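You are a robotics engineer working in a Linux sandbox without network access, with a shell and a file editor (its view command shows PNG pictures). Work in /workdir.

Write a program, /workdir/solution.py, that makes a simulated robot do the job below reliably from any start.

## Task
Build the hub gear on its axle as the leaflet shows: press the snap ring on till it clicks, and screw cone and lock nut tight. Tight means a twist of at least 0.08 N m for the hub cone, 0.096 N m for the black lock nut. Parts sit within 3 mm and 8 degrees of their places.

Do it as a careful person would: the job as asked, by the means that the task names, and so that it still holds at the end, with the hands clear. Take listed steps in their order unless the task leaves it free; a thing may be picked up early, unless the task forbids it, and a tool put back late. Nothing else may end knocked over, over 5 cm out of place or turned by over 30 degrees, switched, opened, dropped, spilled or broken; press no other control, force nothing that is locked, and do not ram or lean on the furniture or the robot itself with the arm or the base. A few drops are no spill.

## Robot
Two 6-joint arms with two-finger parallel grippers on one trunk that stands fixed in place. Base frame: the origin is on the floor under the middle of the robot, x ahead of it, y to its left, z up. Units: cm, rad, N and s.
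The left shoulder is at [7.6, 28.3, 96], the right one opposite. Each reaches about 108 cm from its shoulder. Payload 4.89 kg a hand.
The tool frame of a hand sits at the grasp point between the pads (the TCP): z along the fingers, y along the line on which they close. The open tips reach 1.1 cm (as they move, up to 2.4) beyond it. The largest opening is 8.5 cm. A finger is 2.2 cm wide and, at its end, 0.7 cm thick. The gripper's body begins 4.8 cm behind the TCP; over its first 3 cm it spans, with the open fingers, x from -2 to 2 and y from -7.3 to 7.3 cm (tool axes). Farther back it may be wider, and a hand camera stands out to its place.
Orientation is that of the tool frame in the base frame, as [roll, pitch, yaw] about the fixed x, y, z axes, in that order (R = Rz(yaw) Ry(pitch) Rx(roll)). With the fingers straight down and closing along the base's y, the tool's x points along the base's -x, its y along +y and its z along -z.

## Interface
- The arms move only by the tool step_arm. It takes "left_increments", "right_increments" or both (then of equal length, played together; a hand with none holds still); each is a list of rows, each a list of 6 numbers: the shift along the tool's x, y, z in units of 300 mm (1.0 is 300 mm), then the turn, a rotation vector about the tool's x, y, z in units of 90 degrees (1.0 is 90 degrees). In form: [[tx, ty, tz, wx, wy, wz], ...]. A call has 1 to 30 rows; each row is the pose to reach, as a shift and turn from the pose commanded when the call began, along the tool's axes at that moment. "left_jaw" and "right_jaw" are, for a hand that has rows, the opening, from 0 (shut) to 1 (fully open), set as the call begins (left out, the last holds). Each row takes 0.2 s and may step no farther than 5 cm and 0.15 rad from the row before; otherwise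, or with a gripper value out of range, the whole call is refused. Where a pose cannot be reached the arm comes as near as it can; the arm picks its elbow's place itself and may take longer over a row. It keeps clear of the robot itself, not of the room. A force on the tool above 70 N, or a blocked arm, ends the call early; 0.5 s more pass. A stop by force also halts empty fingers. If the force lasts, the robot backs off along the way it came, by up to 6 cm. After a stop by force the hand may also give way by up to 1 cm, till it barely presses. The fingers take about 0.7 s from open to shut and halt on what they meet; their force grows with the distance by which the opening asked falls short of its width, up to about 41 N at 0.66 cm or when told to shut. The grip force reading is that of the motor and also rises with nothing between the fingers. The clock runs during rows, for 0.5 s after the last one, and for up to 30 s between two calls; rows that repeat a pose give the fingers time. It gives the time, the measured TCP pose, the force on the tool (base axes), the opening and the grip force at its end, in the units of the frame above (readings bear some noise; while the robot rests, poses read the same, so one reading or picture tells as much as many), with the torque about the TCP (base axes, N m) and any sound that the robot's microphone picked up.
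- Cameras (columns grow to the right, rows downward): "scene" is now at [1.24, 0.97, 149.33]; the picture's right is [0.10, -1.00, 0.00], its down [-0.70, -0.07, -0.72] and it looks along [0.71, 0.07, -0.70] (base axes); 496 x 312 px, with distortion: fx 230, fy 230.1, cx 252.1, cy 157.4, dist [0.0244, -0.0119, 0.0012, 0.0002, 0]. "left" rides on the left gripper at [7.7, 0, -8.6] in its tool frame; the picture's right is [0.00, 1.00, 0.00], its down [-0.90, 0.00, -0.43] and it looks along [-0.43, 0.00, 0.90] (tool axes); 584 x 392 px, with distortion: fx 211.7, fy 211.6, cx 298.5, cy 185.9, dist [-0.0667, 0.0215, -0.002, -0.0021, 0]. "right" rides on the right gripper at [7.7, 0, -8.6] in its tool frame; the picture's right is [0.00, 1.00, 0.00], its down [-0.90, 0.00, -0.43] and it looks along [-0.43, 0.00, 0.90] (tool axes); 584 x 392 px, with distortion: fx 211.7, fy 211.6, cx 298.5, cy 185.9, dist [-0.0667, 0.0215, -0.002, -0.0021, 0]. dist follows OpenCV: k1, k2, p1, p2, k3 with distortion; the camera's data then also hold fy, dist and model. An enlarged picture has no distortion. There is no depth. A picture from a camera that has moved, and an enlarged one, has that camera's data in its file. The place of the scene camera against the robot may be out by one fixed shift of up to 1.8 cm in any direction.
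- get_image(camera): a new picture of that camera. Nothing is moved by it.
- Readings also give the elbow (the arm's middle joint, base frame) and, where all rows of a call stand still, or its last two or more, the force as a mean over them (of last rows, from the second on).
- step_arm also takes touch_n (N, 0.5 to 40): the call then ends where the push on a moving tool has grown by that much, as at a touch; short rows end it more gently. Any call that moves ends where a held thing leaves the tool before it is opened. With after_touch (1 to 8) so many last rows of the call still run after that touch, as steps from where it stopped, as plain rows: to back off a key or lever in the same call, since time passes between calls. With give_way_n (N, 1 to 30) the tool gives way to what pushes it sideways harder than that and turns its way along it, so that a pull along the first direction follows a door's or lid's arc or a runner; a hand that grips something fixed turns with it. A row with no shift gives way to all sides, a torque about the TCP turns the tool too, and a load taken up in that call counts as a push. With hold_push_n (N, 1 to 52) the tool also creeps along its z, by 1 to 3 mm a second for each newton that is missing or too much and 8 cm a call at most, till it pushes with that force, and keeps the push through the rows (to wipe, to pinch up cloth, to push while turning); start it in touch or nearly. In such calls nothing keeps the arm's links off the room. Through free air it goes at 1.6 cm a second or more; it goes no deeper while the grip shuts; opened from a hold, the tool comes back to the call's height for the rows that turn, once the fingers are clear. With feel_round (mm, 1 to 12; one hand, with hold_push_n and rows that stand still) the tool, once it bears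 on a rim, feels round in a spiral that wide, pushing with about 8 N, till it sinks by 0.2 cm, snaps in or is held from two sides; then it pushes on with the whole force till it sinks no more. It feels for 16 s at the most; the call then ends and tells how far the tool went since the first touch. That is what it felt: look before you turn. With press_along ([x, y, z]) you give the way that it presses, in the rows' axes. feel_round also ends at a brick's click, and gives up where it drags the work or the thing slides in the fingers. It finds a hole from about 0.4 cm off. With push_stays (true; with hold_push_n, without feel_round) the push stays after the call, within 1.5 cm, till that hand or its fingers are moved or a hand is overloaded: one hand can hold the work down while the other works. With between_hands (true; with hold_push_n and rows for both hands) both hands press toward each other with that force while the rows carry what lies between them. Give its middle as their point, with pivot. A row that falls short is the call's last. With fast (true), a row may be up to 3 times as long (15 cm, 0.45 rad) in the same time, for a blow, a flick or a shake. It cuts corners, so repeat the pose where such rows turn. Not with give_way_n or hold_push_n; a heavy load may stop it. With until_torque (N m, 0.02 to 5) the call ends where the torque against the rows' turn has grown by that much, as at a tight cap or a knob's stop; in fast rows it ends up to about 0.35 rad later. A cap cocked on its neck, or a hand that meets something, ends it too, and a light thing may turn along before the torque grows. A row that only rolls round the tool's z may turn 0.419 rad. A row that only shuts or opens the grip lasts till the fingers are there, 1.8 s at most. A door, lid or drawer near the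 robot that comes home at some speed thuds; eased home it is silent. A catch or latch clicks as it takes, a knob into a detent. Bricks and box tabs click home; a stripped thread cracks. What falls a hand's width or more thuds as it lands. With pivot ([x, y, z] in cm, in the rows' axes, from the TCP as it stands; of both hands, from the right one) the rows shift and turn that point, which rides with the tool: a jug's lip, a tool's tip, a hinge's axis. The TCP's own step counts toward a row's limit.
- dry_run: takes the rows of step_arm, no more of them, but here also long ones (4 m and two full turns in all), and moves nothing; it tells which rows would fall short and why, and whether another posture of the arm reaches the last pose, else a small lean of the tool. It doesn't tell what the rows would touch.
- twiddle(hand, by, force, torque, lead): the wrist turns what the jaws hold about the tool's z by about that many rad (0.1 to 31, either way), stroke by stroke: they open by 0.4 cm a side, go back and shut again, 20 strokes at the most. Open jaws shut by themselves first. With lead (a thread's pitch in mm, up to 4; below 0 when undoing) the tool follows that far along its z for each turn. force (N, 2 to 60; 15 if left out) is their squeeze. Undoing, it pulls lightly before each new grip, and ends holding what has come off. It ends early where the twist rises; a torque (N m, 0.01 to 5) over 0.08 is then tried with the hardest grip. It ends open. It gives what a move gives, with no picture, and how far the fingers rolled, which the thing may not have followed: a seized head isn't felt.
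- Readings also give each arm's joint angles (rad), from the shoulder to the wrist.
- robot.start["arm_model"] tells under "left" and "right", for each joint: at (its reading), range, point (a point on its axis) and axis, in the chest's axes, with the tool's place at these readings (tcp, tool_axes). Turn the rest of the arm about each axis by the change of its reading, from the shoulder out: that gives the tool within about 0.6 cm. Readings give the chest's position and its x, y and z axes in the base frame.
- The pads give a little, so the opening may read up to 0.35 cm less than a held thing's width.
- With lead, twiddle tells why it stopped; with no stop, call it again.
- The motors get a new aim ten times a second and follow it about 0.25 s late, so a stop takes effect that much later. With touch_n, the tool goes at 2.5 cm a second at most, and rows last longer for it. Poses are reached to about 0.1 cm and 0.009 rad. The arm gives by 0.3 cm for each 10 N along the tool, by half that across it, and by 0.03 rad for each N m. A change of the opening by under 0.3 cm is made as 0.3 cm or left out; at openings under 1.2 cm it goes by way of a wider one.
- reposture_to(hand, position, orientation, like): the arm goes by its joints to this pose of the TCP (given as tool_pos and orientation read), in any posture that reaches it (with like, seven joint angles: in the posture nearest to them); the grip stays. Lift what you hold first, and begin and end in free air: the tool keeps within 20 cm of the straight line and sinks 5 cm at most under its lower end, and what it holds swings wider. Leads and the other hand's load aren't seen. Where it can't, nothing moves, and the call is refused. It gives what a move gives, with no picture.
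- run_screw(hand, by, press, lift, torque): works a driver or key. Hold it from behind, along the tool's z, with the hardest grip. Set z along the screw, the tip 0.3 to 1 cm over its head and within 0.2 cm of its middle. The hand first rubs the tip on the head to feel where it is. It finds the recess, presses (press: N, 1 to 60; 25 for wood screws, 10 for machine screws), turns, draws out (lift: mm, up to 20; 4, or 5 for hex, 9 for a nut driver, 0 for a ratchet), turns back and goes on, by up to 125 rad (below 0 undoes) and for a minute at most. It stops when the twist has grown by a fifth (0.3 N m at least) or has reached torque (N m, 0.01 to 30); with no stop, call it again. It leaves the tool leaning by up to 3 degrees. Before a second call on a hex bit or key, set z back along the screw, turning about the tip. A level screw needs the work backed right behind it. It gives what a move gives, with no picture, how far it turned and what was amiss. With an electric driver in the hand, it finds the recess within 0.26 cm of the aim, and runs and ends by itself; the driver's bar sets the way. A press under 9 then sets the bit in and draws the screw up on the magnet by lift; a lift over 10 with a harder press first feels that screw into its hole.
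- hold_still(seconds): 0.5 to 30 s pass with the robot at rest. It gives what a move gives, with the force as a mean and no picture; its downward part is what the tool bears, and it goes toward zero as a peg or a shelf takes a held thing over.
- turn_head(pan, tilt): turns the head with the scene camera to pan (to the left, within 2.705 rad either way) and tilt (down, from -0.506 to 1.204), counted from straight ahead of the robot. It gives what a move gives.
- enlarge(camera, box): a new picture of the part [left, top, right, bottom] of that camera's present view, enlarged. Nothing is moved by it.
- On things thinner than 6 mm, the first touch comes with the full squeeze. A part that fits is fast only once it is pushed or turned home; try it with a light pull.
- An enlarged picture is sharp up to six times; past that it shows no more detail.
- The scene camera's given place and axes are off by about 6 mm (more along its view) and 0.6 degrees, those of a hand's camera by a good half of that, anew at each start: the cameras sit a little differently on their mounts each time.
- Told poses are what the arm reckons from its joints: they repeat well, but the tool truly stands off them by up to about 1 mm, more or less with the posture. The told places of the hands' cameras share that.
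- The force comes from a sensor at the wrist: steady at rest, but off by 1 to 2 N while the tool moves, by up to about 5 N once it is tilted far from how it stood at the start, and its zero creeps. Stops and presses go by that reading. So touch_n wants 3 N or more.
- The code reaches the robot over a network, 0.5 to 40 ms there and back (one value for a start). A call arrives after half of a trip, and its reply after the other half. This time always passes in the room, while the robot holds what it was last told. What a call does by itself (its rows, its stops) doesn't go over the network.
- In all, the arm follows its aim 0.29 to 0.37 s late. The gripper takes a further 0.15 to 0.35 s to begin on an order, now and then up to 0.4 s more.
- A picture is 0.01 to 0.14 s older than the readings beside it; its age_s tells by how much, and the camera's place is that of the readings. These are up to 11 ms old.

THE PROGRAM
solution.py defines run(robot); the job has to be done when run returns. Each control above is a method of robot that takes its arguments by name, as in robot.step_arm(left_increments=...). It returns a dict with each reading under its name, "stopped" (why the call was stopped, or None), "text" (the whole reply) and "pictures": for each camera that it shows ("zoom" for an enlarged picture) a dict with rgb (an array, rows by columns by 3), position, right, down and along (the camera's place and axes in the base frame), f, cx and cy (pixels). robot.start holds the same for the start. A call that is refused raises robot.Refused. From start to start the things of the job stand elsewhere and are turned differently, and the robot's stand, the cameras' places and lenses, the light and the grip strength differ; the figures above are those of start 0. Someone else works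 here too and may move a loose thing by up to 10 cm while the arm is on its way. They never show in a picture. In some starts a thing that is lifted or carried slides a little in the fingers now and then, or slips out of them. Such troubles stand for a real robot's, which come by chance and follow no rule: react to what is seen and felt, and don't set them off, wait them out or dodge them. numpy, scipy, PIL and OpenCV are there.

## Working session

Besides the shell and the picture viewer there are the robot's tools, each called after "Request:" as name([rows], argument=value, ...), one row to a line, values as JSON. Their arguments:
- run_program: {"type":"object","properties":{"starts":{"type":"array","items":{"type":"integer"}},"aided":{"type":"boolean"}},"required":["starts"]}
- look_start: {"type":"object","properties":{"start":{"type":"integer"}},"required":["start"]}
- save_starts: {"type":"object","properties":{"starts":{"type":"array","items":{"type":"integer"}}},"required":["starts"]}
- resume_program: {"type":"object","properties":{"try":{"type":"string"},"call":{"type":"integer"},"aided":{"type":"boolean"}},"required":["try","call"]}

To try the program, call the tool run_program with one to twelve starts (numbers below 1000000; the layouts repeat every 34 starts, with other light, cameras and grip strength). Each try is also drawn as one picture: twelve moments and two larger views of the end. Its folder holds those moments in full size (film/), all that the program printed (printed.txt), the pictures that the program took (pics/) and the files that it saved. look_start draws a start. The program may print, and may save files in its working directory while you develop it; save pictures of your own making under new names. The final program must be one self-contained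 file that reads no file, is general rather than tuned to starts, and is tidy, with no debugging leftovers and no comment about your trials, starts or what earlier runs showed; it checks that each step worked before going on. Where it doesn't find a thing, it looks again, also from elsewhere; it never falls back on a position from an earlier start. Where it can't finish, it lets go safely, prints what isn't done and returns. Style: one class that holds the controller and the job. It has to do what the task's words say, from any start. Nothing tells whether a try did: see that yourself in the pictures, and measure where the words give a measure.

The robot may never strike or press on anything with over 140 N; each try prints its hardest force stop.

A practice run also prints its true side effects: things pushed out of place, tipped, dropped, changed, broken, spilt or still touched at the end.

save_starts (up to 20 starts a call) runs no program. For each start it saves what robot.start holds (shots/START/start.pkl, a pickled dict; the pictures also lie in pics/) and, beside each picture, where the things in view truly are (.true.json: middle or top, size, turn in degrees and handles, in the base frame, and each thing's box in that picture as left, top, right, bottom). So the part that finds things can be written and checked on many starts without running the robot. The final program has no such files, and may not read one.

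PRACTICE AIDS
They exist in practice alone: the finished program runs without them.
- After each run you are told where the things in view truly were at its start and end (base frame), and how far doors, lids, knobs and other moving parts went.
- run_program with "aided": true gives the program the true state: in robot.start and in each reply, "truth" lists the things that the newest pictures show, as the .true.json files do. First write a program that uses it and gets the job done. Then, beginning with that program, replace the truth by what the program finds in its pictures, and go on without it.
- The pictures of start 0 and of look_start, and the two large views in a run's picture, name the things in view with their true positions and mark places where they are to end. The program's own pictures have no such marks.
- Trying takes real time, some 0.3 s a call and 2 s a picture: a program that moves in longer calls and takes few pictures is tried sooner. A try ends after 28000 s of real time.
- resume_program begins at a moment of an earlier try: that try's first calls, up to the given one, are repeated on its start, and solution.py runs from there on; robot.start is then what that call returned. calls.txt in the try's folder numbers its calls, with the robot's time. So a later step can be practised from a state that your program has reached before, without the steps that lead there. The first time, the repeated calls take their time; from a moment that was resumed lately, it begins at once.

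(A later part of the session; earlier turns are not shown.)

```bash
cd /workdir; ls; wc -l src/*.py dev/*.py
```

```text
__pycache__
data
dev
pics
runs
shots
solution.py
src
start0
t0.py
    86 src/a_geom.py
   120 src/b_shapes.py
   123 src/c_kit.py
   196 src/d_vision.py
   210 src/e_hand.py
   198 src/f_motion.py
   218 src/g_sight.py
   300 src/h_job.py
    32 dev/ba.py
    59 dev/base.py
     4 dev/ed.py
    40 dev/exp1.py
    31 dev/exp2.py
    38 dev/exp3.py
    36 dev/exp4.py
    10 dev/exp5.py
    10 dev/fake.py
    24 dev/g11.py
     9 dev/g18.py
   164 dev/h_job_old.py
    52 dev/hooks.py
    35 dev/lay.py
    15 dev/mont.py
    54 dev/off.py
     8 dev/plans.py
    61 dev/prof.py
    34 dev/rep.py
    12 dev/search.py
    11 dev/show.py
     5 dev/t.py
    42 dev/tune.py
  2237 total
```

```bash
cd /workdir; cat src/a_geom.py src/b_shapes.py src/c_kit.py
```

```text
"""Builds the hub gear on its axle, part by part, in the order of the leaflet.

Lengths are in cm, angles in rad. A pose is a 4 x 4 matrix. The frame of a part has its origin
in the middle of its underside and z along its bore.
"""
from itertools import combinations, product
from types import SimpleNamespace as Record

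import cv2
import numpy as np
from scipy.optimize import least_squares
from scipy.spatial import cKDTree
from scipy.spatial.transform import Rotation

UP = np.array([0.0, 0.0, 1.0])
HANDS = ("left", "right")
WIDE = (8, 8, 8, 5, 5, 3, 3, 2, 2, 1.5, 1.5)


# ---------------------------------------------------------------- poses

def unit(v):
    v = np.asarray(v, float)
    return v / np.maximum(np.linalg.norm(v, axis=-1, keepdims=True), 1e-9)


def wrap(angle, period=2 * np.pi):
    return (angle + period / 2) % period - period / 2


def pose(shift=(0, 0, 0), turn=(0, 0, 0)):
    T = np.eye(4)
    T[:3, :3] = cv2.Rodrigues(np.asarray(turn, float))[0]
    T[:3, 3] = shift
    return T


def inverse(T):
    out = np.eye(4)
    out[:3, :3] = T[:3, :3].T
    out[:3, 3] = -T[:3, 3] @ T[:3, :3]
    return out


def apply(T, points):
    return np.asarray(points, float) @ T[:3, :3].T + T[:3, 3]


def shifted(T, by):
    return pose(by) @ T


def placed(T, position):
    return shifted(T, np.asarray(position, float) - T[:3, 3])


def turn_of(T):
    return Rotation.from_matrix(T[:3, :3]).as_rotvec()


def blend(a, b, share):
    step = inverse(a) @ b
    return a @ pose(share * step[:3, 3], share * turn_of(step))


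def apart(a, b):
    """How far two poses differ; a turn counts by its way at a radius of 8."""
    step = inverse(a) @ b
    return np.linalg.norm(np.r_[step[:3, 3], 8 * turn_of(step)])


def yaw_of(T):
    return np.arctan2(T[1, 0] - T[0, 1], T[0, 0] + T[1, 1])


def lean_of(T):
    return np.arccos(np.clip(T[2, 2], -1, 1))


def upright(T):
    return pose(T[:3, 3], UP * yaw_of(T))


def around(radius, angles):
    return np.column_stack([radius * np.cos(angles), radius * np.sin(angles)])


# ---------------------------------------------------------------- shapes of the parts

def path(corners, closed=True, spacing=0.1):
    """Points and tangents along straight edges, kept off the corners."""
    corners = np.asarray(corners, float)
    ends = np.roll(corners, -1, 0) if closed else corners[1:]
    rows = []
    for a, b in zip(corners, ends):
        count = max(1, int(np.linalg.norm(b - a) / spacing))
        rows += [[*(a + (b - a) * (i + 0.7) / (count + 0.4)), *unit(b - a)] for i in range(count)]
    return np.array(rows)


def circle(radius, z, centre=(0, 0), gap=0.0):
    """Points and tangents along a level circle; a gap of that half angle faces -y."""
    count = int(min(14 + 24 * radius, 56))
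    a = gap - np.pi / 2 + (np.arange(count) + 0.5) * 2 * (np.pi - gap) / count
    return np.column_stack([around(radius, a) + centre, np.full(count, z),
                            -np.sin(a), np.cos(a), np.zeros(count)])


def circles(*pairs):
    return [circle(radius, z) for radius, z in pairs]


def level(outline, z):
    return np.column_stack([outline, np.full(len(outline), z)])


def teeth(count, root, tip, foot, crest, phase=0.0):
    """Outline of a toothed wheel; foot and crest are a tooth's half widths as parts of the pitch."""
    steps = np.arange(count)[:, None] + [-foot, -crest, crest, foot]
    return around(np.tile([root, tip, tip, root], count), phase + steps.ravel() * 2 * np.pi / count)


def hexagon(flats, z0, z1):
    outline = around(flats / np.sqrt(3), np.arange(6) * np.pi / 3)
    posts = [path([[*p, z0], [*p, z1]], False) for p in outline]
    return np.vstack([path(level(outline, z0)), path(level(outline, z1)), *posts])


def tube(inner, outer, z0, z1, centre=(0, 0), smooth=True):
    """A solid that hides what is behind it; a smooth one also shows its two side lines."""
    return [inner, outer, z0, z1, *centre, smooth]


def shape(tubes, edges, fold=0, wire=0.0):
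    """fold is the number of like turns about the bore, 0 for a part that is round.
    With wire, the edges are the middle line of a wire of that radius."""
    tubes = np.array(tubes, float)
    return Record(tubes=tubes, edges=np.vstack(edges), fold=fold, wire=wire, hull=hull_points(tubes),
                  radius=(tubes[:, 1] + np.hypot(*tubes[:, 4:6].T)).max(), height=tubes[:, 3].max())


def turned(rings, tubes=(), edges=(), fold=0):
    """A shape of stacked, chamfered rings (inner, outer, z0, z1), with further tubes and edges."""
    pairs = []
    for inner, outer, z0, z1 in rings:
        pairs += [(outer - 0.04, z1), (outer, z1 - 0.04), (outer - 0.01, z0 + 0.02),
                  (inner + 0.07, z1), (inner, z1 - 0.07), (inner + 0.02, z0 + 0.04)]
    return shape([*(tube(*ring) for ring in rings), *tubes], [*circles(*pairs), *edges], fold)


def hidden(tubes, points, eye):
    """Which points the tubes hide from the eye, all in the tubes' frame."""
    skin = 0.04
    ray = (eye - points)[:, None]
    rise = np.where(np.abs(ray[..., 2]) < 1e-6, 1e-6, ray[..., 2])
    low = (tubes[:, 2] + skin - points[:, 2:]) / rise
    high = (tubes[:, 3] - skin - points[:, 2:]) / rise
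    t0, t1 = np.maximum(np.minimum(low, high), 0), np.minimum(np.maximum(low, high), 1)
    start = points[:, None, :2] - tubes[:, 4:6]
    a, b, c = (ray[..., :2] ** 2).sum(-1) + 1e-9, (start * ray[..., :2]).sum(-1), (start ** 2).sum(-1)
    nearest, first, last = (a * t * t + 2 * b * t + c for t in (np.clip(-b / a, t0, t1), t0, t1))
    return ((t0 < t1) & (tubes[:, 0] < tubes[:, 1]) & (nearest < (tubes[:, 1] - skin) ** 2)
            & (np.maximum(first, last) > (tubes[:, 0] + skin) ** 2)).any(1)


def seen_edges(form, eye):
    """The points and tangents of a shape that show as edges from the eye (in the shape's frame)."""
    rows = [form.edges]
    if form.wire:
        across = unit(np.cross(eye - form.edges[:, :3], form.edges[:, 3:]))
        rows = [form.edges + np.pad(side * form.wire * across, ((0, 0), (0, 3))) for side in (-1, 1)]
    for _, radius, z0, z1, x, y, smooth in form.tubes:
        distance = np.hypot(eye[0] - x, eye[1] - y)
        count = min(25, int((z1 - z0) * distance / np.linalg.norm(eye - [x, y, z1]) / (0.06 + 0.05 * radius)))
        if smooth and count and distance > 1.3 * radius:
            heights = z0 + (np.arange(count) + 0.5) * (z1 - z0) / count
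            sides = np.arctan2(eye[1] - y, eye[0] - x) + np.arccos(radius / distance) * np.array([-1, 1])
            rows += [[[x + dx, y + dy, z, 0, 0, 1] for z in heights] for dx, dy in around(radius, sides)]
    rows = np.vstack(rows)
    end_on = np.abs((unit(eye - rows[:, :3]) * rows[:, 3:]).sum(1)) > 0.96
    return rows[~end_on & ~hidden(form.tubes, rows[:, :3], eye)]


def joined(members):
    """One shape from upright (shape, pose) pairs."""
    tubes, edges = [], []
    for form, T in members:
        moved = form.tubes.copy()
        moved[:, 2:4] += T[2, 3]
        moved[:, 4:6] = apply(T, level(moved[:, 4:6], 0))[:, :2]
        tubes += list(moved)
        edges.append(np.hstack([apply(T, form.edges[:, :3]), form.edges[:, 3:] @ T[:3, :3].T]))
    return shape(tubes, edges)


def hull_points(tubes):
    """Points on the walls and tops of tubes."""
    points = []
    for inner, outer, z0, z1, x, y, _ in tubes:
        rings = [(outer, z) for z in np.linspace(z0, z1, int((z1 - z0) / 0.4) + 2)]
        rings += [(r, z1) for r in np.arange(outer - 0.6, inner - 0.01, -0.6)]
        for radius, z in rings:
            angles = np.linspace(0, 2 * np.pi, int(10 + 11 * radius), endpoint=False)
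            points.append(level(around(radius, angles) + [x, y], z))
    return np.vstack(points)


# ---------------------------------------------------------------- the kit
# The board's frame has its origin on the board under the axle, x toward the leaflet.

BENCH_HEIGHT = 74.0
BOARD_THICKNESS = 1.2
BENCH_AREA = (-16.3, 24.0, -48.0, 34.0)
BOARD_AREA = (-13.8, 7.5, -32.5, 31.5)
OTHER_BOARD_AREA = (-12.8, 6.3, -85.0, -36.5)
AXLE_TOP = 12.9
AXLE_RADIUS = 0.49
BORE = 0.53
PITCH = 0.2
PINS = around(1.57, np.pi / 4 + np.arange(4) * np.pi / 2)


def rectangle(x0, x1, y0, y1):
    return np.array([[x0, y0], [x1, y0], [x1, y1], [x0, y1]])


def on_leaflet(points):
    """Points given as (way up the leaning leaflet, y), in the board's frame."""
    up, y = np.transpose(points)
    return np.column_stack([8.25 + 0.485 * up, y, 0.875 * up - 1.0])


def gear_shape(bore):
    wheel = teeth(16, 0.7, 0.878, 0.3, 0.13)
    return shape([tube(bore, 0.78, 0, 1, smooth=False)],
                 [path(level(wheel, 1.0), spacing=0.08), path(level(wheel, 0.0), spacing=0.3), circle(bore, 1.0)], 16)


def clutch_shape():
    arm = level([[0.86, 0.25], [1.5, 0.25], [1.5, -0.25], [0.86, -0.25]], 0.45)
    arms = [path(apply(pose(turn=[0, 0, k * np.pi / 2]), arm), False, 0.06) for k in range(4)]
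    ends = [tube(0, 0.3, 0.05, 0.45, c, False) for c in around(1.2, np.arange(4) * np.pi / 2)]
    return turned([(BORE, 0.85, 0, 0.9)], ends, arms, 4)


def spring_shape():
    turns = np.r_[np.linspace(0, 1, 36), np.linspace(4.5, 5.5, 48)]
    a = 2 * np.pi * turns
    ends = np.column_stack([around(0.64, a), 0.05 + 0.24 * turns, -np.sin(a), np.cos(a), np.full(len(a), 0.06)])
    return shape([tube(0.54, 0.71, 0.25, 1.05), tube(0.7, 0.7, 0, 1.4, smooth=False)], [ends], 1, wire=0.07)


def cage_shape():
    balls = around(2.09, np.pi / 2 + np.arange(18) * np.pi / 9)
    return shape([tube(1.8, 2.37, 0.15, 0.35, smooth=False)],
                 circles((2.37, 0.31), (1.81, 0.29)) + [circle(0.25, 0.36, c)[::3] for c in balls], 18)


AXLE = shape([tube(0, AXLE_RADIUS, 4.1, AXLE_TOP - 2.9), tube(0, AXLE_RADIUS, AXLE_TOP - 2.9, AXLE_TOP - 0.2),
              tube(0, 0.44, AXLE_TOP - 0.3, AXLE_TOP, smooth=False)],
             3 * circles((0.395, AXLE_TOP)) + circles((0.48, AXLE_TOP - 0.2)))
LEAFLET = shape([tube(0, 0, 0, 0)], [path(on_leaflet([[3, -21], [30, -21], [30, 21], [3, 21]]), False, 0.8)])


def part(name, form, home, peg, width, low, seat, guide="axle", catch=0.0, flats=0, spot=(0, 0), reversible=False):
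    """A part waits at home on its peg (radius, height). It is gripped at this width, with the fingertips
    at height low, and across flats if it has that many. It goes to height seat over spot, lined up by
    its guide; from catch above the seat on, it has to pass other parts."""
    shoulder = max(z1 for _, outer, _, z1, x, y, _ in form.tubes if outer + np.hypot(x, y) > width / 2 - 0.1)
    return Record(name=name, form=form, home=pose(home), peg=peg, width=width, low=low, shoulder=shoulder, flats=flats,
                  seat=pose([*spot, seat]), guide=guide, catch=catch, reversible=reversible)


PARTS = [
    part("planet carrier",
         turned([(BORE, 2.0, 0, 0.75), (BORE, 2.85, 0.75, 1.05)], [tube(0, 0.25, 1.05, 2.72, c) for c in PINS],
                [circle(r, z, c) for c in PINS for r, z in ((0.17, 2.75), (0.25, 2.67), (0.25, 1.05))], 4),
         (3.5, 10.8, 0), (0.47, 1.0), 5.7, 0.45, 4.2),
    part("sun gear", gear_shape(BORE), (4.2, 17.1, 0.4), (0.65, 1.1), 1.52, 0.35, 5.27, reversible=True),
    *[part(f"planet gear {k + 1}", gear_shape(0.28), (-10.21, 8.12 + 5 * k, 0.4), (0.5, 1.1), 1.52, 0.5, 5.27,
           "planet carrier", 1.68, spot=PINS[k], reversible=True) for k in range(4)],
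    part("carrier plate",
         turned([(BORE, 2.225, 0, 0.3), (BORE, 0.85, 0.3, 0.9)], edges=2 * [circle(0.3, 0.3, c) for c in PINS], fold=4),
         (-3.815, 10.1, 0.8), (1.3, 1.45), 4.4, -0.25, 6.28, "planet carrier", 0.67),
    part("gear ring", turned([(2.42, 2.85, 0, 2.2)]),
         (2.82, 26.11, 0), (2.3, 1.0), 5.7, 0.9, 5.27, "carrier plate", 1.0),
    part("clutch", clutch_shape(), (-3.21, 17.41, 0.6), (0.7, 1.25), 3.0, 0.05, 7.19, flats=4),
    part("clutch spring", spring_shape(), (-4.9, 23.35, 0.2), (0.65, 1.2), 1.42, 0.5, 8.1, reversible=True),
    part("spring collar", turned([(BORE, 0.8, 0, 0.4)]), (-7.5, 28.42, 0.8), (0.7, 1.1), 1.56, -0.1, 9.5,
         reversible=True),
    part("ball ring", turned([(1.7, 2.36, 0, 0.4), (1.7, 2.9, 0.4, 0.82), (2.4, 2.9, 0.82, 1.35)]),
         (3.17, -10.41, 0), (1.65, 0.9), 5.8, 0.55, 7.12, "gear ring", 0.38),
    part("ball cage", cage_shape(), (3.45, -19.21, 0.8), (2.05, 1.2), 4.7, -0.1, 7.98, "ball ring", 0.4,
         reversible=True),
    part("driver",
         shape([tube(0.9, 1.7, 0, 0.4), tube(0.9, 2.5, 0.4, 0.7), tube(0.9, 1.7, 0.7, 1.87),
                tube(1.14, 1.69, 1.87, 2.25, smooth=False)],
               circles((2.5, 0.67), (2.5, 0.42), (1.7, 2.15), (1.6, 2.25), (1.16, 2.25), (0.9, 1.87), (1.7, 0.72),
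                       (1.69, 0.02), (0.92, 0.04))),
         (3.16, -27.57, 0), (0.85, 0.9), 3.4, 1.05, 8.1, catch=1.8),
    part("hub sprocket",
         turned([(1.74, 2.2, 0.3, 0.9)], [tube(1.74, 3.45, 0, 0.3, smooth=False)],
                [path(level(teeth(16, 2.905, 3.61, 0.36, 0.05), 0.29), spacing=0.2)], 16),
         (-7.03, -11.59, 0.5), (2.2, 1.15), 4.4, 0.42, 8.82, "driver", 1.53),
    part("snap ring",
         shape([tube(1.73, 2.24, 0, 0.4)],
               [circle(r, z, gap=0.16) for r, z in ((2.24, 0.4), (1.73, 0.4), (2.24, 0.0))], 1),
         (-5.23, -20.89, 0.8), (2.0, 1.15), 4.48, 0.05, 9.85, "driver", 0.5, reversible=True),
    part("hub cone",
         shape([tube(0.5, 0.95, 0, 0.42, smooth=False), tube(0.5, 1.25, 0.42, 0.6),
                tube(0.5, 0.8, 0.6, 1.4, smooth=False)],
               [hexagon(1.59, 0.6, 1.38), *circles((1.21, 0.6), (1.25, 0.56), (1.24, 0.45), *2 * [(0.535, 1.39)])], 6),
         (-4.33, -28.6, 0.2), (0.7, 1.2), 1.6, 0.72, 9.95, flats=6),
    part("lock washer", turned([(BORE, 1.0, 0, 0.2)]), (-11.45, -22.89, 0.9), (0.75, 1.1), 1.98, -0.15, 11.35,
         reversible=True),
    part("lock nut",
         shape([tube(0.47, 0.8, 0, 0.8, smooth=False)], [hexagon(1.6, 0.02, 0.78), circle(0.54, 0.79)], 6),
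         (-10.45, -28.58, 0.5), (0.7, 1.2), 1.6, 0.15, 11.55, flats=6, reversible=True),
]
PART = {p.name: p for p in PARTS}

LOOSE = ("planet carrier", "gear ring", "ball ring", "driver", "hub cone", "clutch spring")
LANDMARKS = [p for p in PARTS if p.name not in LOOSE]

PEGGED = joined([(p.form, p.home) for p in LANDMARKS])
BOARD = shape([tube(0, AXLE_RADIUS, 0, 1, smooth=False)],
              [path(level(rectangle(*BOARD_AREA), 0), spacing=1.8), path(level(rectangle(-4, 4, -4, 4), 2.2), spacing=1),
               path([[-4, -4, 0], [-4, 4, 0]], False, 0.8), path(on_leaflet([[30, -15], [30, 15]]), False, 2),
               *[circle(p.form.radius, p.home[2, 3] + 0.3, p.home[:2, 3])[::6] for p in LANDMARKS if p.form.radius > 2]])
```

```bash
cd /workdir; cat src/d_vision.py src/e_hand.py
```

```text
# ---------------------------------------------------------------- pictures

def find_edges(rgb, blur=1.0):
    """Sub-pixel edge points of a picture and the angles of their normals."""
    image = cv2.GaussianBlur(np.sqrt(rgb.astype(np.float32) + 10), (0, 0), blur)
    gx, gy = (cv2.Scharr(image, cv2.CV_32F, *order) / 32 for order in ((1, 0), (0, 1)))
    xx, yy, xy = (gx * gx).sum(2), (gy * gy).sum(2), (gx * gy).sum(2)
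    angle = 0.5 * np.arctan2(2 * xy, xx - yy)
    strength = np.sqrt(np.hypot(xx - yy, 2 * xy))
    v, u = np.indices(strength.shape, dtype=np.float32)
    du, dv = np.cos(angle), np.sin(angle)
    far_back, back, on, far_on = (
        cv2.remap(strength, u + k * du, v + k * dv, cv2.INTER_LINEAR, borderMode=cv2.BORDER_REPLICATE)
        for k in (-3, -1, 1, 3))
    grain = max(1.4 * np.percentile(strength, 30), 0.02)
    ridge = (strength > back) & (strength >= on) & (strength > 2.0 * grain + np.minimum(far_back, far_on))
    _, labels, stats, _ = cv2.connectedComponentsWithStats(ridge.astype(np.uint8))
    ridge &= (stats[labels, cv2.CC_STAT_AREA] >= 8) | (strength > 7 * grain)
    step = 0.5 * (back - on)[ridge] / (back + on - 2 * strength)[ridge]
    return np.column_stack([u[ridge] + step * du[ridge], v[ridge] + step * dv[ridge]]), angle[ridge]


def make_view(picture, fix, offset):
    """A picture without distortion, with its edges and its camera's told and corrected pose."""
    rgb = np.ascontiguousarray(picture["rgb"], np.uint8)
    f, cx, cy = picture["f"], picture["cx"], picture["cy"]
    if picture.get("dist") is not None:
        lens = np.array([[f, 0, cx], [0, picture.get("fy", f), cy], [0, 0, 1]])
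        ideal = np.array([[f, 0, cx], [0, f, cy], [0, 0, 1]])
        maps = cv2.initUndistortRectifyMap(lens, np.array(picture["dist"], float), None, ideal,
                                           rgb.shape[1::-1], cv2.CV_32FC1)
        rgb = cv2.remap(rgb, *maps, cv2.INTER_CUBIC, borderMode=cv2.BORDER_REPLICATE)
    told = shifted(told_camera(picture), offset)
    points, angles = find_edges(rgb)
    return Record(rgb=rgb, f=f, centre=np.array([cx, cy]) - 0.5, size=np.array(rgb.shape[1::-1]), told=told,
                  camera=told @ fix, points=points, angles=angles, blind=np.zeros(rgb.shape[:2], np.uint8),
                  screens=[], trees={}, maps={})


def told_camera(picture):
    axes = np.column_stack([picture["right"], picture["down"], picture["along"]])
    return pose(picture["position"], Rotation.from_matrix(axes).as_rotvec())


def pixels(view, points):
    """Where points given in the camera's frame lie in the picture."""
    return view.f * points[..., :2] / np.maximum(points[..., 2:], 0.3) + view.centre


def project(view, points):
    return pixels(view, apply(inverse(view.camera), points))


def on_plane(view, uv, z):
    """The points at height z that lie at these pixels."""
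    flat = (np.asarray(uv, float) - view.centre) / view.f
    rays = flat @ view.camera[:3, :2].T + view.camera[:3, 2]
    return view.camera[:3, 3] + rays * (z - view.camera[2, 3]) / np.minimum(rays[..., 2:], -1e-3)


def in_sight(view, uv):
    inside = ((uv > 3) & (uv < view.size - 4)).all(-1)
    u, v = np.clip(np.rint(uv), 0, view.size - 1).astype(int).T
    return inside & (view.blind[v, u] == 0)


def outline(view, form, relative):
    """The edges of a shape at a pose in the camera's frame: points, pixels and their normals' angles."""
    rows = seen_edges(form, inverse(relative)[:3, 3])
    points = apply(relative, rows[:, :3])
    uv = pixels(view, points)
    keep = in_sight(view, uv)
    for other, T in view.screens:
        into = inverse(T) @ view.camera
        keep &= ~hidden(other.tubes, apply(into, points), into[:3, 3])
    rows, uv = rows[keep], uv[keep]
    along = pixels(view, apply(relative, rows[:, :3] + 0.01 * rows[:, 3:])) - uv
    return rows[:, :3], uv, np.arctan2(along[:, 0], -along[:, 1])


def nearest_edges(view, uv, angles, reach):
    """For each pixel the nearest edge point that runs the same way, and whether one lies within reach."""
    def keyed(where, angle):
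        return np.column_stack([where, around(1.3 * reach, 2 * angle)])

    if not len(uv) or not len(view.points):
        return uv, np.zeros(len(uv), bool)
    if reach not in view.trees:
        view.trees[reach] = cKDTree(keyed(view.points, view.angles))
    distance, index = view.trees[reach].query(keyed(uv, angles), distance_upper_bound=reach)
    found = np.isfinite(distance)
    return view.points[np.where(found, index, 0)], found


def edge_maps(view, cell):
    """Per direction, a coarse picture of how near an edge of that direction is."""
    if cell not in view.maps:
        width, height = view.size // cell + 2
        u, v = np.clip(np.rint(view.points / cell), 0, None).astype(int).T
        maps = []
        for k in range(12):
            mine = np.abs(wrap(view.angles - k * np.pi / 12, np.pi)) < 0.3
            free = np.ones((height, width), np.uint8)
            free[v[mine], u[mine]] = 0
            near = np.exp(-0.4 * np.minimum(cv2.distanceTransform(free, cv2.DIST_L2, 3), 9) ** 2)
            maps.append(near - 0.7 * cv2.blur(near, (13, 13)))
        view.maps[cell] = np.array(maps)
    return view.maps[cell]


def slide(view, form, T, span, cell=2, count=1):
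    """Slides a shape's outline up to span pixels over a picture; gives the best (score, pose) pairs."""
    _, uv, angles = outline(view, form, inverse(view.camera) @ T)
    if len(uv) < 10:
        return []
    chosen = np.linspace(0, len(uv) - 1, min(len(uv), 120)).astype(int)
    maps, n = edge_maps(view, cell), int(span / cell) + 1
    total = np.zeros((2 * n + 1, 2 * n + 1), np.float32)
    directions = np.rint(angles[chosen] * 12 / np.pi).astype(int) % 12
    for (u, v), k in zip(np.rint(uv[chosen] / cell).astype(int).tolist(), directions.tolist()):
        patch = maps[k, max(v - n, 0):v + n + 1, max(u - n, 0):u + n + 1]
        top, left = max(n - v, 0), max(n - u, 0)
        total[top:top + patch.shape[0], left:left + patch.shape[1]] += patch
    middle = apply(T, [0, 0, form.height / 2])
    found = []
    for _ in range(count):
        v, u = np.unravel_index(total.argmax(), total.shape)
        there = on_plane(view, project(view, middle) + cell * np.array([u - n, v - n]), middle[2])
        found.append((total[v, u] / len(chosen), shifted(T, there - middle)))
        total[max(v - 2, 0):v + 3, max(u - 2, 0):u + 3] = -np.inf
    return found


def fit(sightings, slack, reaches=(5, 5, 3, 3, 2, 2, 1.5, 1.5)):
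    """Finds the numbers x that lay outlines on edges.

    sightings(x) lists (view, shape, pose in the camera's frame); slack is how far each x may well be from 0.
    """
    slack = np.asarray(slack, float)
    x, free = np.zeros(len(slack)), np.flatnonzero(slack)
    for reach in reaches:
        nudged = [sightings(x + 1e-4 * np.eye(len(x))[i]) for i in free]
        normal, pull = np.diag(slack[free] ** -2.0), -x[free] / slack[free] ** 2
        for k, (view, form, relative) in enumerate(sightings(x)):
            points, uv, angles = outline(view, form, relative)
            edge, found = nearest_edges(view, uv, angles, reach)
            points, uv, across = points[found], uv[found], around(1, angles[found])
            miss = ((edge[found] - uv) * across).sum(1)
            slope = np.column_stack([((pixels(view, apply(other[k][2], points)) - uv) * across).sum(1) / 1e-4
                                     for other in nudged])
            weight = 0.3 / (1 + (miss / (0.35 * reach)) ** 2) / reach
            normal += slope.T @ (slope * weight[:, None])
            pull += slope.T @ (miss * weight)
        x[free] += np.linalg.solve(normal, pull)
    return x


def match(sightings):
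    """The share of the outlines that lies on edges."""
    hits = np.concatenate([nearest_edges(view, *outline(view, form, relative)[1:], 1.5)[1]
                           for view, form, relative in sightings])
    return hits.sum() / max(len(hits), 20)


def ranked(found):
    return sorted(found, key=lambda pair: -pair[0])


def best(found):
    return ranked(found)[0]


def nudge(T, x, height=0.0):
    """A pose shifted by x[:3] and turned by x[3:] about the point at this height on its own z."""
    middle = apply(T, [0, 0, height])
    return pose(middle + x[:3], x[3:6]) @ shifted(T, -middle)


def settle(views, form, T, slack, **options):
    """Refines a part's pose in some views; gives (match, pose)."""
    def sightings(x):
        return [(view, form, inverse(view.camera) @ nudge(T, x, form.height / 2)) for view in views]

    x = fit(sightings, slack, **options)
    return match(sightings(x)), nudge(T, x, form.height / 2)


def locate(views, form, guess, slack, span=0.4):
    """Finds a shape within span of a guessed pose; gives (match, pose)."""
    scale = views[0].f / apply(inverse(views[0].camera), guess[:3, 3])[2]
    cell = int(np.clip(scale / 22, 2, 5))
    starts = [guess] + [T for _, T in slide(views[0], form, guess, span * scale, cell, count=2)]
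    reaches = (2.5 * cell, 2.5 * cell, 1.5 * cell, 1.5 * cell, cell, cell, 2, 1.5)
    return best(settle(views, form, T, slack, reaches=reaches) for T in starts)


# ---------------------------------------------------------------- the hand and its surroundings

PAD = 1.1
OPEN = 8.5
CORNERS = np.array([[x, y, z] for x in (-1, 1) for y in (-1, 1) for z in (-1, 1)], float)


def tip_reach(opening):
    """How far the fingertips stand beyond the TCP."""
    return np.sqrt(5.75 ** 2 - (opening / 2 - 0.57) ** 2) - 3.32


def facing(heading, lean=0.0):
    """The hand pointing down, its fingers leaning toward heading; at heading 0 the camera is on the -x side."""
    return pose(turn=[0, 0, heading]) @ pose(turn=[0, np.pi - lean, 0])


def block(x0, x1, y0, y1, z0, z1):
    return pose([(x0 + x1) / 2, (y0 + y1) / 2, (z0 + z1) / 2]), np.abs([x1 - x0, y1 - y0, z1 - z0]) / 2


def finger_blocks(opening):
    """The fingers and their links as boxes (pose, half sizes) in the tool frame."""
    y, tip = opening / 2, tip_reach(opening)
    blocks = []
    for s in (-1, 1):
        root, end = np.array([0, s * 1.32, -7.76]), np.array([0, s * (y + 0.75), tip - 4.45])
        link = pose((root + end) / 2, [np.arctan2(root[1] - end[1], end[2] - root[2]), 0, 0])
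        blocks += [block(-PAD, PAD, s * y, s * (y + 0.75), tip - 3.75, tip),
                   block(-0.8, 0.8, s * (y + 0.7), s * (y + 1.4), tip - 3.75, tip - 1.2),
                   block(-1.4, 1.4, s * (y + 0.2), s * (y + 2.2), tip - 5.2, tip - 3.7),
                   block(-1.4, 1.4, s * (y + 1.5), s * (y + 3.2), tip - 8.0, tip - 4.4),
                   block(-1.4, 1.4, s * 2.5, s * max(y + 3.3, 5.2), -10.0, tip - 7.5),
                   (link, np.array([1.95, 0.6, 3.4]))]
    return blocks + [block(-2.0, 2.0, -3.8, 3.8, -8.5, -6.2)]


HAND_BLOCKS = [block(-3.8, 3.8, -4.0, 4.0, -30.0, -8.3), block(-5.9, -3.0, -2.6, 2.6, -12.5, -7.7),
               block(6.1, 9.9, -2.6, 2.6, -12.0, -7.6), block(3.5, 6.5, -1.5, 1.5, -13.0, -9.7)]


def packed(blocks):
    """Boxes as arrays for quick distance checks."""
    return Record(into=np.array([inverse(T) for T, _ in blocks]), half=np.array([half for _, half in blocks]),
                  corners=np.vstack([apply(T, CORNERS * half) for T, half in blocks]))


def gap_to(boxes, points):
    """The smallest distance between boxes and points; below 0 where they overlap."""
    if not len(points):
        return np.inf
    beyond = np.abs(boxes.into[:, :3, :3] @ points.T + boxes.into[:, :3, 3:]) - boxes.half[..., None]
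    return beyond.max(1).min()


def within(points, area, margin=0.0):
    x, y = points[..., 0], points[..., 1]
    return (x > area[0] - margin) & (x < area[1] + margin) & (y > area[2] - margin) & (y < area[3] + margin)


def ground(points, margin=0.0):
    """The height of board or bench under points, in the board's frame."""
    raised = within(points, BOARD_AREA, margin) | within(points, OTHER_BOARD_AREA, margin)
    return np.where(raised, 0.0, -BOARD_THICKNESS)


def grid(x0, x1, y0, y1, step):
    x, y = np.meshgrid(np.linspace(x0, x1, int((x1 - x0) / step) + 2), np.linspace(y0, y1, int((y1 - y0) / step) + 2))
    return np.column_stack([x.ravel(), y.ravel()])


def easel_points(y0, y1):
    """Points on a leaning leaflet and the two sides of its prop."""
    x, z = grid(9, 26, -1, 25, 1.5).T
    sides = [np.column_stack([x, np.full(len(x), y), z])[x > 8.8 + 0.55 * z] for y in (y0, y1)]
    return np.vstack([on_leaflet(grid(0, 31.5, y0, y1, 1.2)) - [0.2, 0, 0], *sides])


PEG_POINTS = hull_points([tube(0, p.peg[0], 0, p.peg[1], p.home[:2, 3]) for p in PARTS])
FOOT_POINTS = np.vstack([hull_points([tube(0, 1.5, 2.2, 3.5), tube(0, 1.1, 3.5, 4.2), tube(0, 0.8, 2.2, 3.5, (2, 0))]),
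                         *(level(grid(-4.1, 4.1, -4.1, 4.1, 0.7), z) for z in (0, 1.1, 2.2))])
LEAFLET_POINTS = easel_points(-21.6, 21.6)
OTHER_LEAFLET_POINTS = easel_points(-66.0, -36.5)
OTHER_KIT_POINTS = np.vstack([level(grid(-12, 6, -60, -39.5, 1.5), z) for z in (0, 2.5)])


def cover(mask, view, points):
    """Marks in a mask what a convex thing with these points covers of a view."""
    uv = np.clip(project(view, points), -2e4, 2e4)
    cv2.fillConvexPoly(mask, cv2.convexHull(uv.astype(np.int32)), 1)


def blind_fingers(view, tool, opening):
    """Marks where the hand's own fingers cover a picture."""
    view.blind[:] = 0
    view.hand = tool, opening
    for T, half in finger_blocks(opening):
        cover(view.blind, view, apply(tool @ T, CORNERS * (half + 0.04)))


# ---------------------------------------------------------------- finding loose parts

CELL = 0.15
CELLS = np.dstack(np.meshgrid(np.arange(BENCH_AREA[0] - 3, BENCH_AREA[1], CELL),
                              np.arange(BENCH_AREA[2], BENCH_AREA[3] + 3, CELL), indexing="ij"))


def unlike_wood(views, board, known):
    """A map over CELLS: 1 where the tint is not that of board or bench, 0 where it is, nan where nothing shows.

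    known lists the points of things that are left out."""
    floor = ground(CELLS)
    points = apply(board, np.dstack([CELLS, floor + 0.5]))
    total, weight = np.zeros(floor.shape), np.zeros(floor.shape)
    for view in views:
        mask = view.blind.copy()
        for thing in known:
            cover(mask, view, thing)
        u, v = np.moveaxis(project(view, points).astype(np.float32), 2, 0)
        seen = cv2.remap(1 - cv2.dilate(mask, np.ones((9, 9), np.uint8)), u, v, cv2.INTER_NEAREST) > 0
        seen &= within(CELLS, BENCH_AREA, -0.3)
        logs = np.log(cv2.GaussianBlur(view.rgb.astype(np.float32), (0, 0), 2) + 4)
        tint = cv2.remap(logs - logs.mean(2, keepdims=True), u, v, cv2.INTER_LINEAR)
        woods = [np.median(tint[kind], axis=0) for kind in (seen & (floor == 0), seen & (floor < 0)) if kind.sum() > 300]
        if woods:
            odd = np.min([np.linalg.norm(tint[seen] - wood, axis=1) for wood in woods], axis=0)
            steep = unit(view.camera[:3, 3] - points[seen])[:, 2] ** 8
            total[seen] += steep * np.clip(odd / 0.08 - 0.6, 0, 1)
            weight[seen] += steep
    return total / np.where(weight > 0, weight, np.nan)


def spots_in(chart, radius, count):
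    """Where on such a map a thing of this radius may lie, the likeliest first."""
    def mean_within(inner, outer):
        n = int(outer / CELL)
        distance = CELL * np.hypot(*np.mgrid[-n:n + 1, -n:n + 1])
        kernel = ((distance >= inner) & (distance <= outer)).astype(float)
        shown = cv2.filter2D(np.isfinite(chart).astype(float), -1, kernel)
        return cv2.filter2D(np.nan_to_num(chart), -1, kernel) / np.maximum(shown, 0.7 * kernel.sum())

    score, spots = mean_within(0.4 * radius, radius + 0.1) - 0.6 * mean_within(radius + 0.4, radius + 1.2), []
    while len(spots) < count and score.max() > 0.12:
        spots.append(CELLS[np.unravel_index(score.argmax(), score.shape)])
        score[np.linalg.norm(CELLS - spots[-1], axis=2) < 1.6 * radius + 0.4] = 0
    return spots


def set_down(form, T):
    """A pose in the board's frame, raised or lowered till the part rests on board or bench."""
    points = apply(T, form.hull)
    return shifted(T, UP * (ground(points, -0.15) - points[:, 2]).max())


def attitudes(form):
    """Ways in which a part may be turned, coarsely."""
    spins = {1: 4, 4: 5, 6: 3}.get(form.fold, 1)
    for tilt, count in ((0, 1), (18, 8), (38, 12), (62, 12), (90, 16), (120, 12), (150, 8), (180, 1)):
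        for x, y in around(np.radians(tilt), np.arange(count) * 2 * np.pi / count):
            for k in range(spins):
                yield pose(turn=[x, y, 0]) @ pose([0, 0, -form.height / 2], UP * 2 * np.pi * k / spins / max(form.fold, 1))


def recognise(views, board, form, spot, span=1.3):
    """Tries a shape in all attitudes at a spot on the board; gives (match, pose)."""
    point = apply(board, [*spot, ground(spot) + 0.6])
    rim = point + level(around(form.radius, np.arange(12) * np.pi / 6), 0)
    shown = [(in_sight(view, project(view, rim)).mean() * unit(view.camera[:3, 3] - point)[2], view) for view in views]
    views = [view for share, view in ranked(shown)[:4] if share > 0.4]
    if not views:
        return 0.0, pose(point)
    eye = views[0].camera[:3, 3]
    scale = views[0].f / apply(inverse(views[0].camera), point)[2]
    cell, hits = int(np.clip(scale / 12, 2, 6)), []
    for turn in attitudes(form):
        for score, T in slide(views[0], form, board @ set_down(form, shifted(turn, [*spot, 0])), span * scale, cell):
            ray = eye - apply(T, UP * form.height / 2)
            rise = (board @ set_down(form, inverse(board) @ T) - T)[2, 3]
            hits.append((score - 0.02 * lean_of(T), shifted(T, ray * rise / ray[2])))
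    slack = [1, 1, 0.4, 0.3, 0.3, 0.3]
    starts = ranked(hits)[:5] + ranked(hit for hit in hits if lean_of(hit[1]) < 0.8)[:4] + hits[:1]
    fits = [settle(views, form, settle(views[:1], form, T, slack, reaches=(3 * cell, 2 * cell, cell))[1], slack,
                   reaches=(5 * cell, 4 * cell, *WIDE)) for _, T in starts]
    score, T = best((score - 0.02 * lean_of(T), T) for score, T in fits)
    standing = best(settle(views, form, board @ set_down(form, inverse(board) @ upright(start)), [1, 1, 0.1, 0, 0, 0.3],
                           reaches=(4 * cell, *WIDE)) for start in (T, hits[0][1]))
    return standing if standing[0] > score - 0.04 - form.wire else (score, T)


# ---------------------------------------------------------------- grips

def grips_leaning(part, lean):
    """Ways to hold a part across its y with the fingers leaning: (cost, pose of the tool in the part's frame)."""
    fingers, corner = packed(finger_blocks(part.width + 0.2)), np.sign(lean) * PAD
    usual = corner * min(abs(lean) / 0.7, 0.7)
    offsets = ((0, usual), (0.3, usual - 0.35), (0.5, usual + 0.35), (3, -0.3 * corner))
    for (extra, offset), higher in product(offsets, (0, 0.12, 0.25, 0.5)):
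        grip = pose(UP * (part.low + higher)) @ facing(0, lean) @ pose([-offset, 0, -tip_reach(part.width)])
        if (abs(offset) < 0.85 and (not higher or part.low + higher < part.shoulder - 0.3)
                and gap_to(fingers, apply(inverse(grip), part.form.hull)) > 0.02):
            yield extra + 3 * abs(lean) + 12 * max(lean - 0.15, 0) + 3 * higher, grip


def grips(part):
    """All ways to hold a part, the best first."""
    count = part.flats or 24
    leans = np.radians([0, 5, -5, 10, -10, 16, -16, 23, -23, 30, -30, 37, -37, 45, -45, -55])
    return sorted(((cost, pose(turn=UP * 2 * np.pi * k / count) @ grip) for lean in leans
                   for cost, grip in grips_leaning(part, lean) for k in range(count)), key=lambda way: way[0])
```

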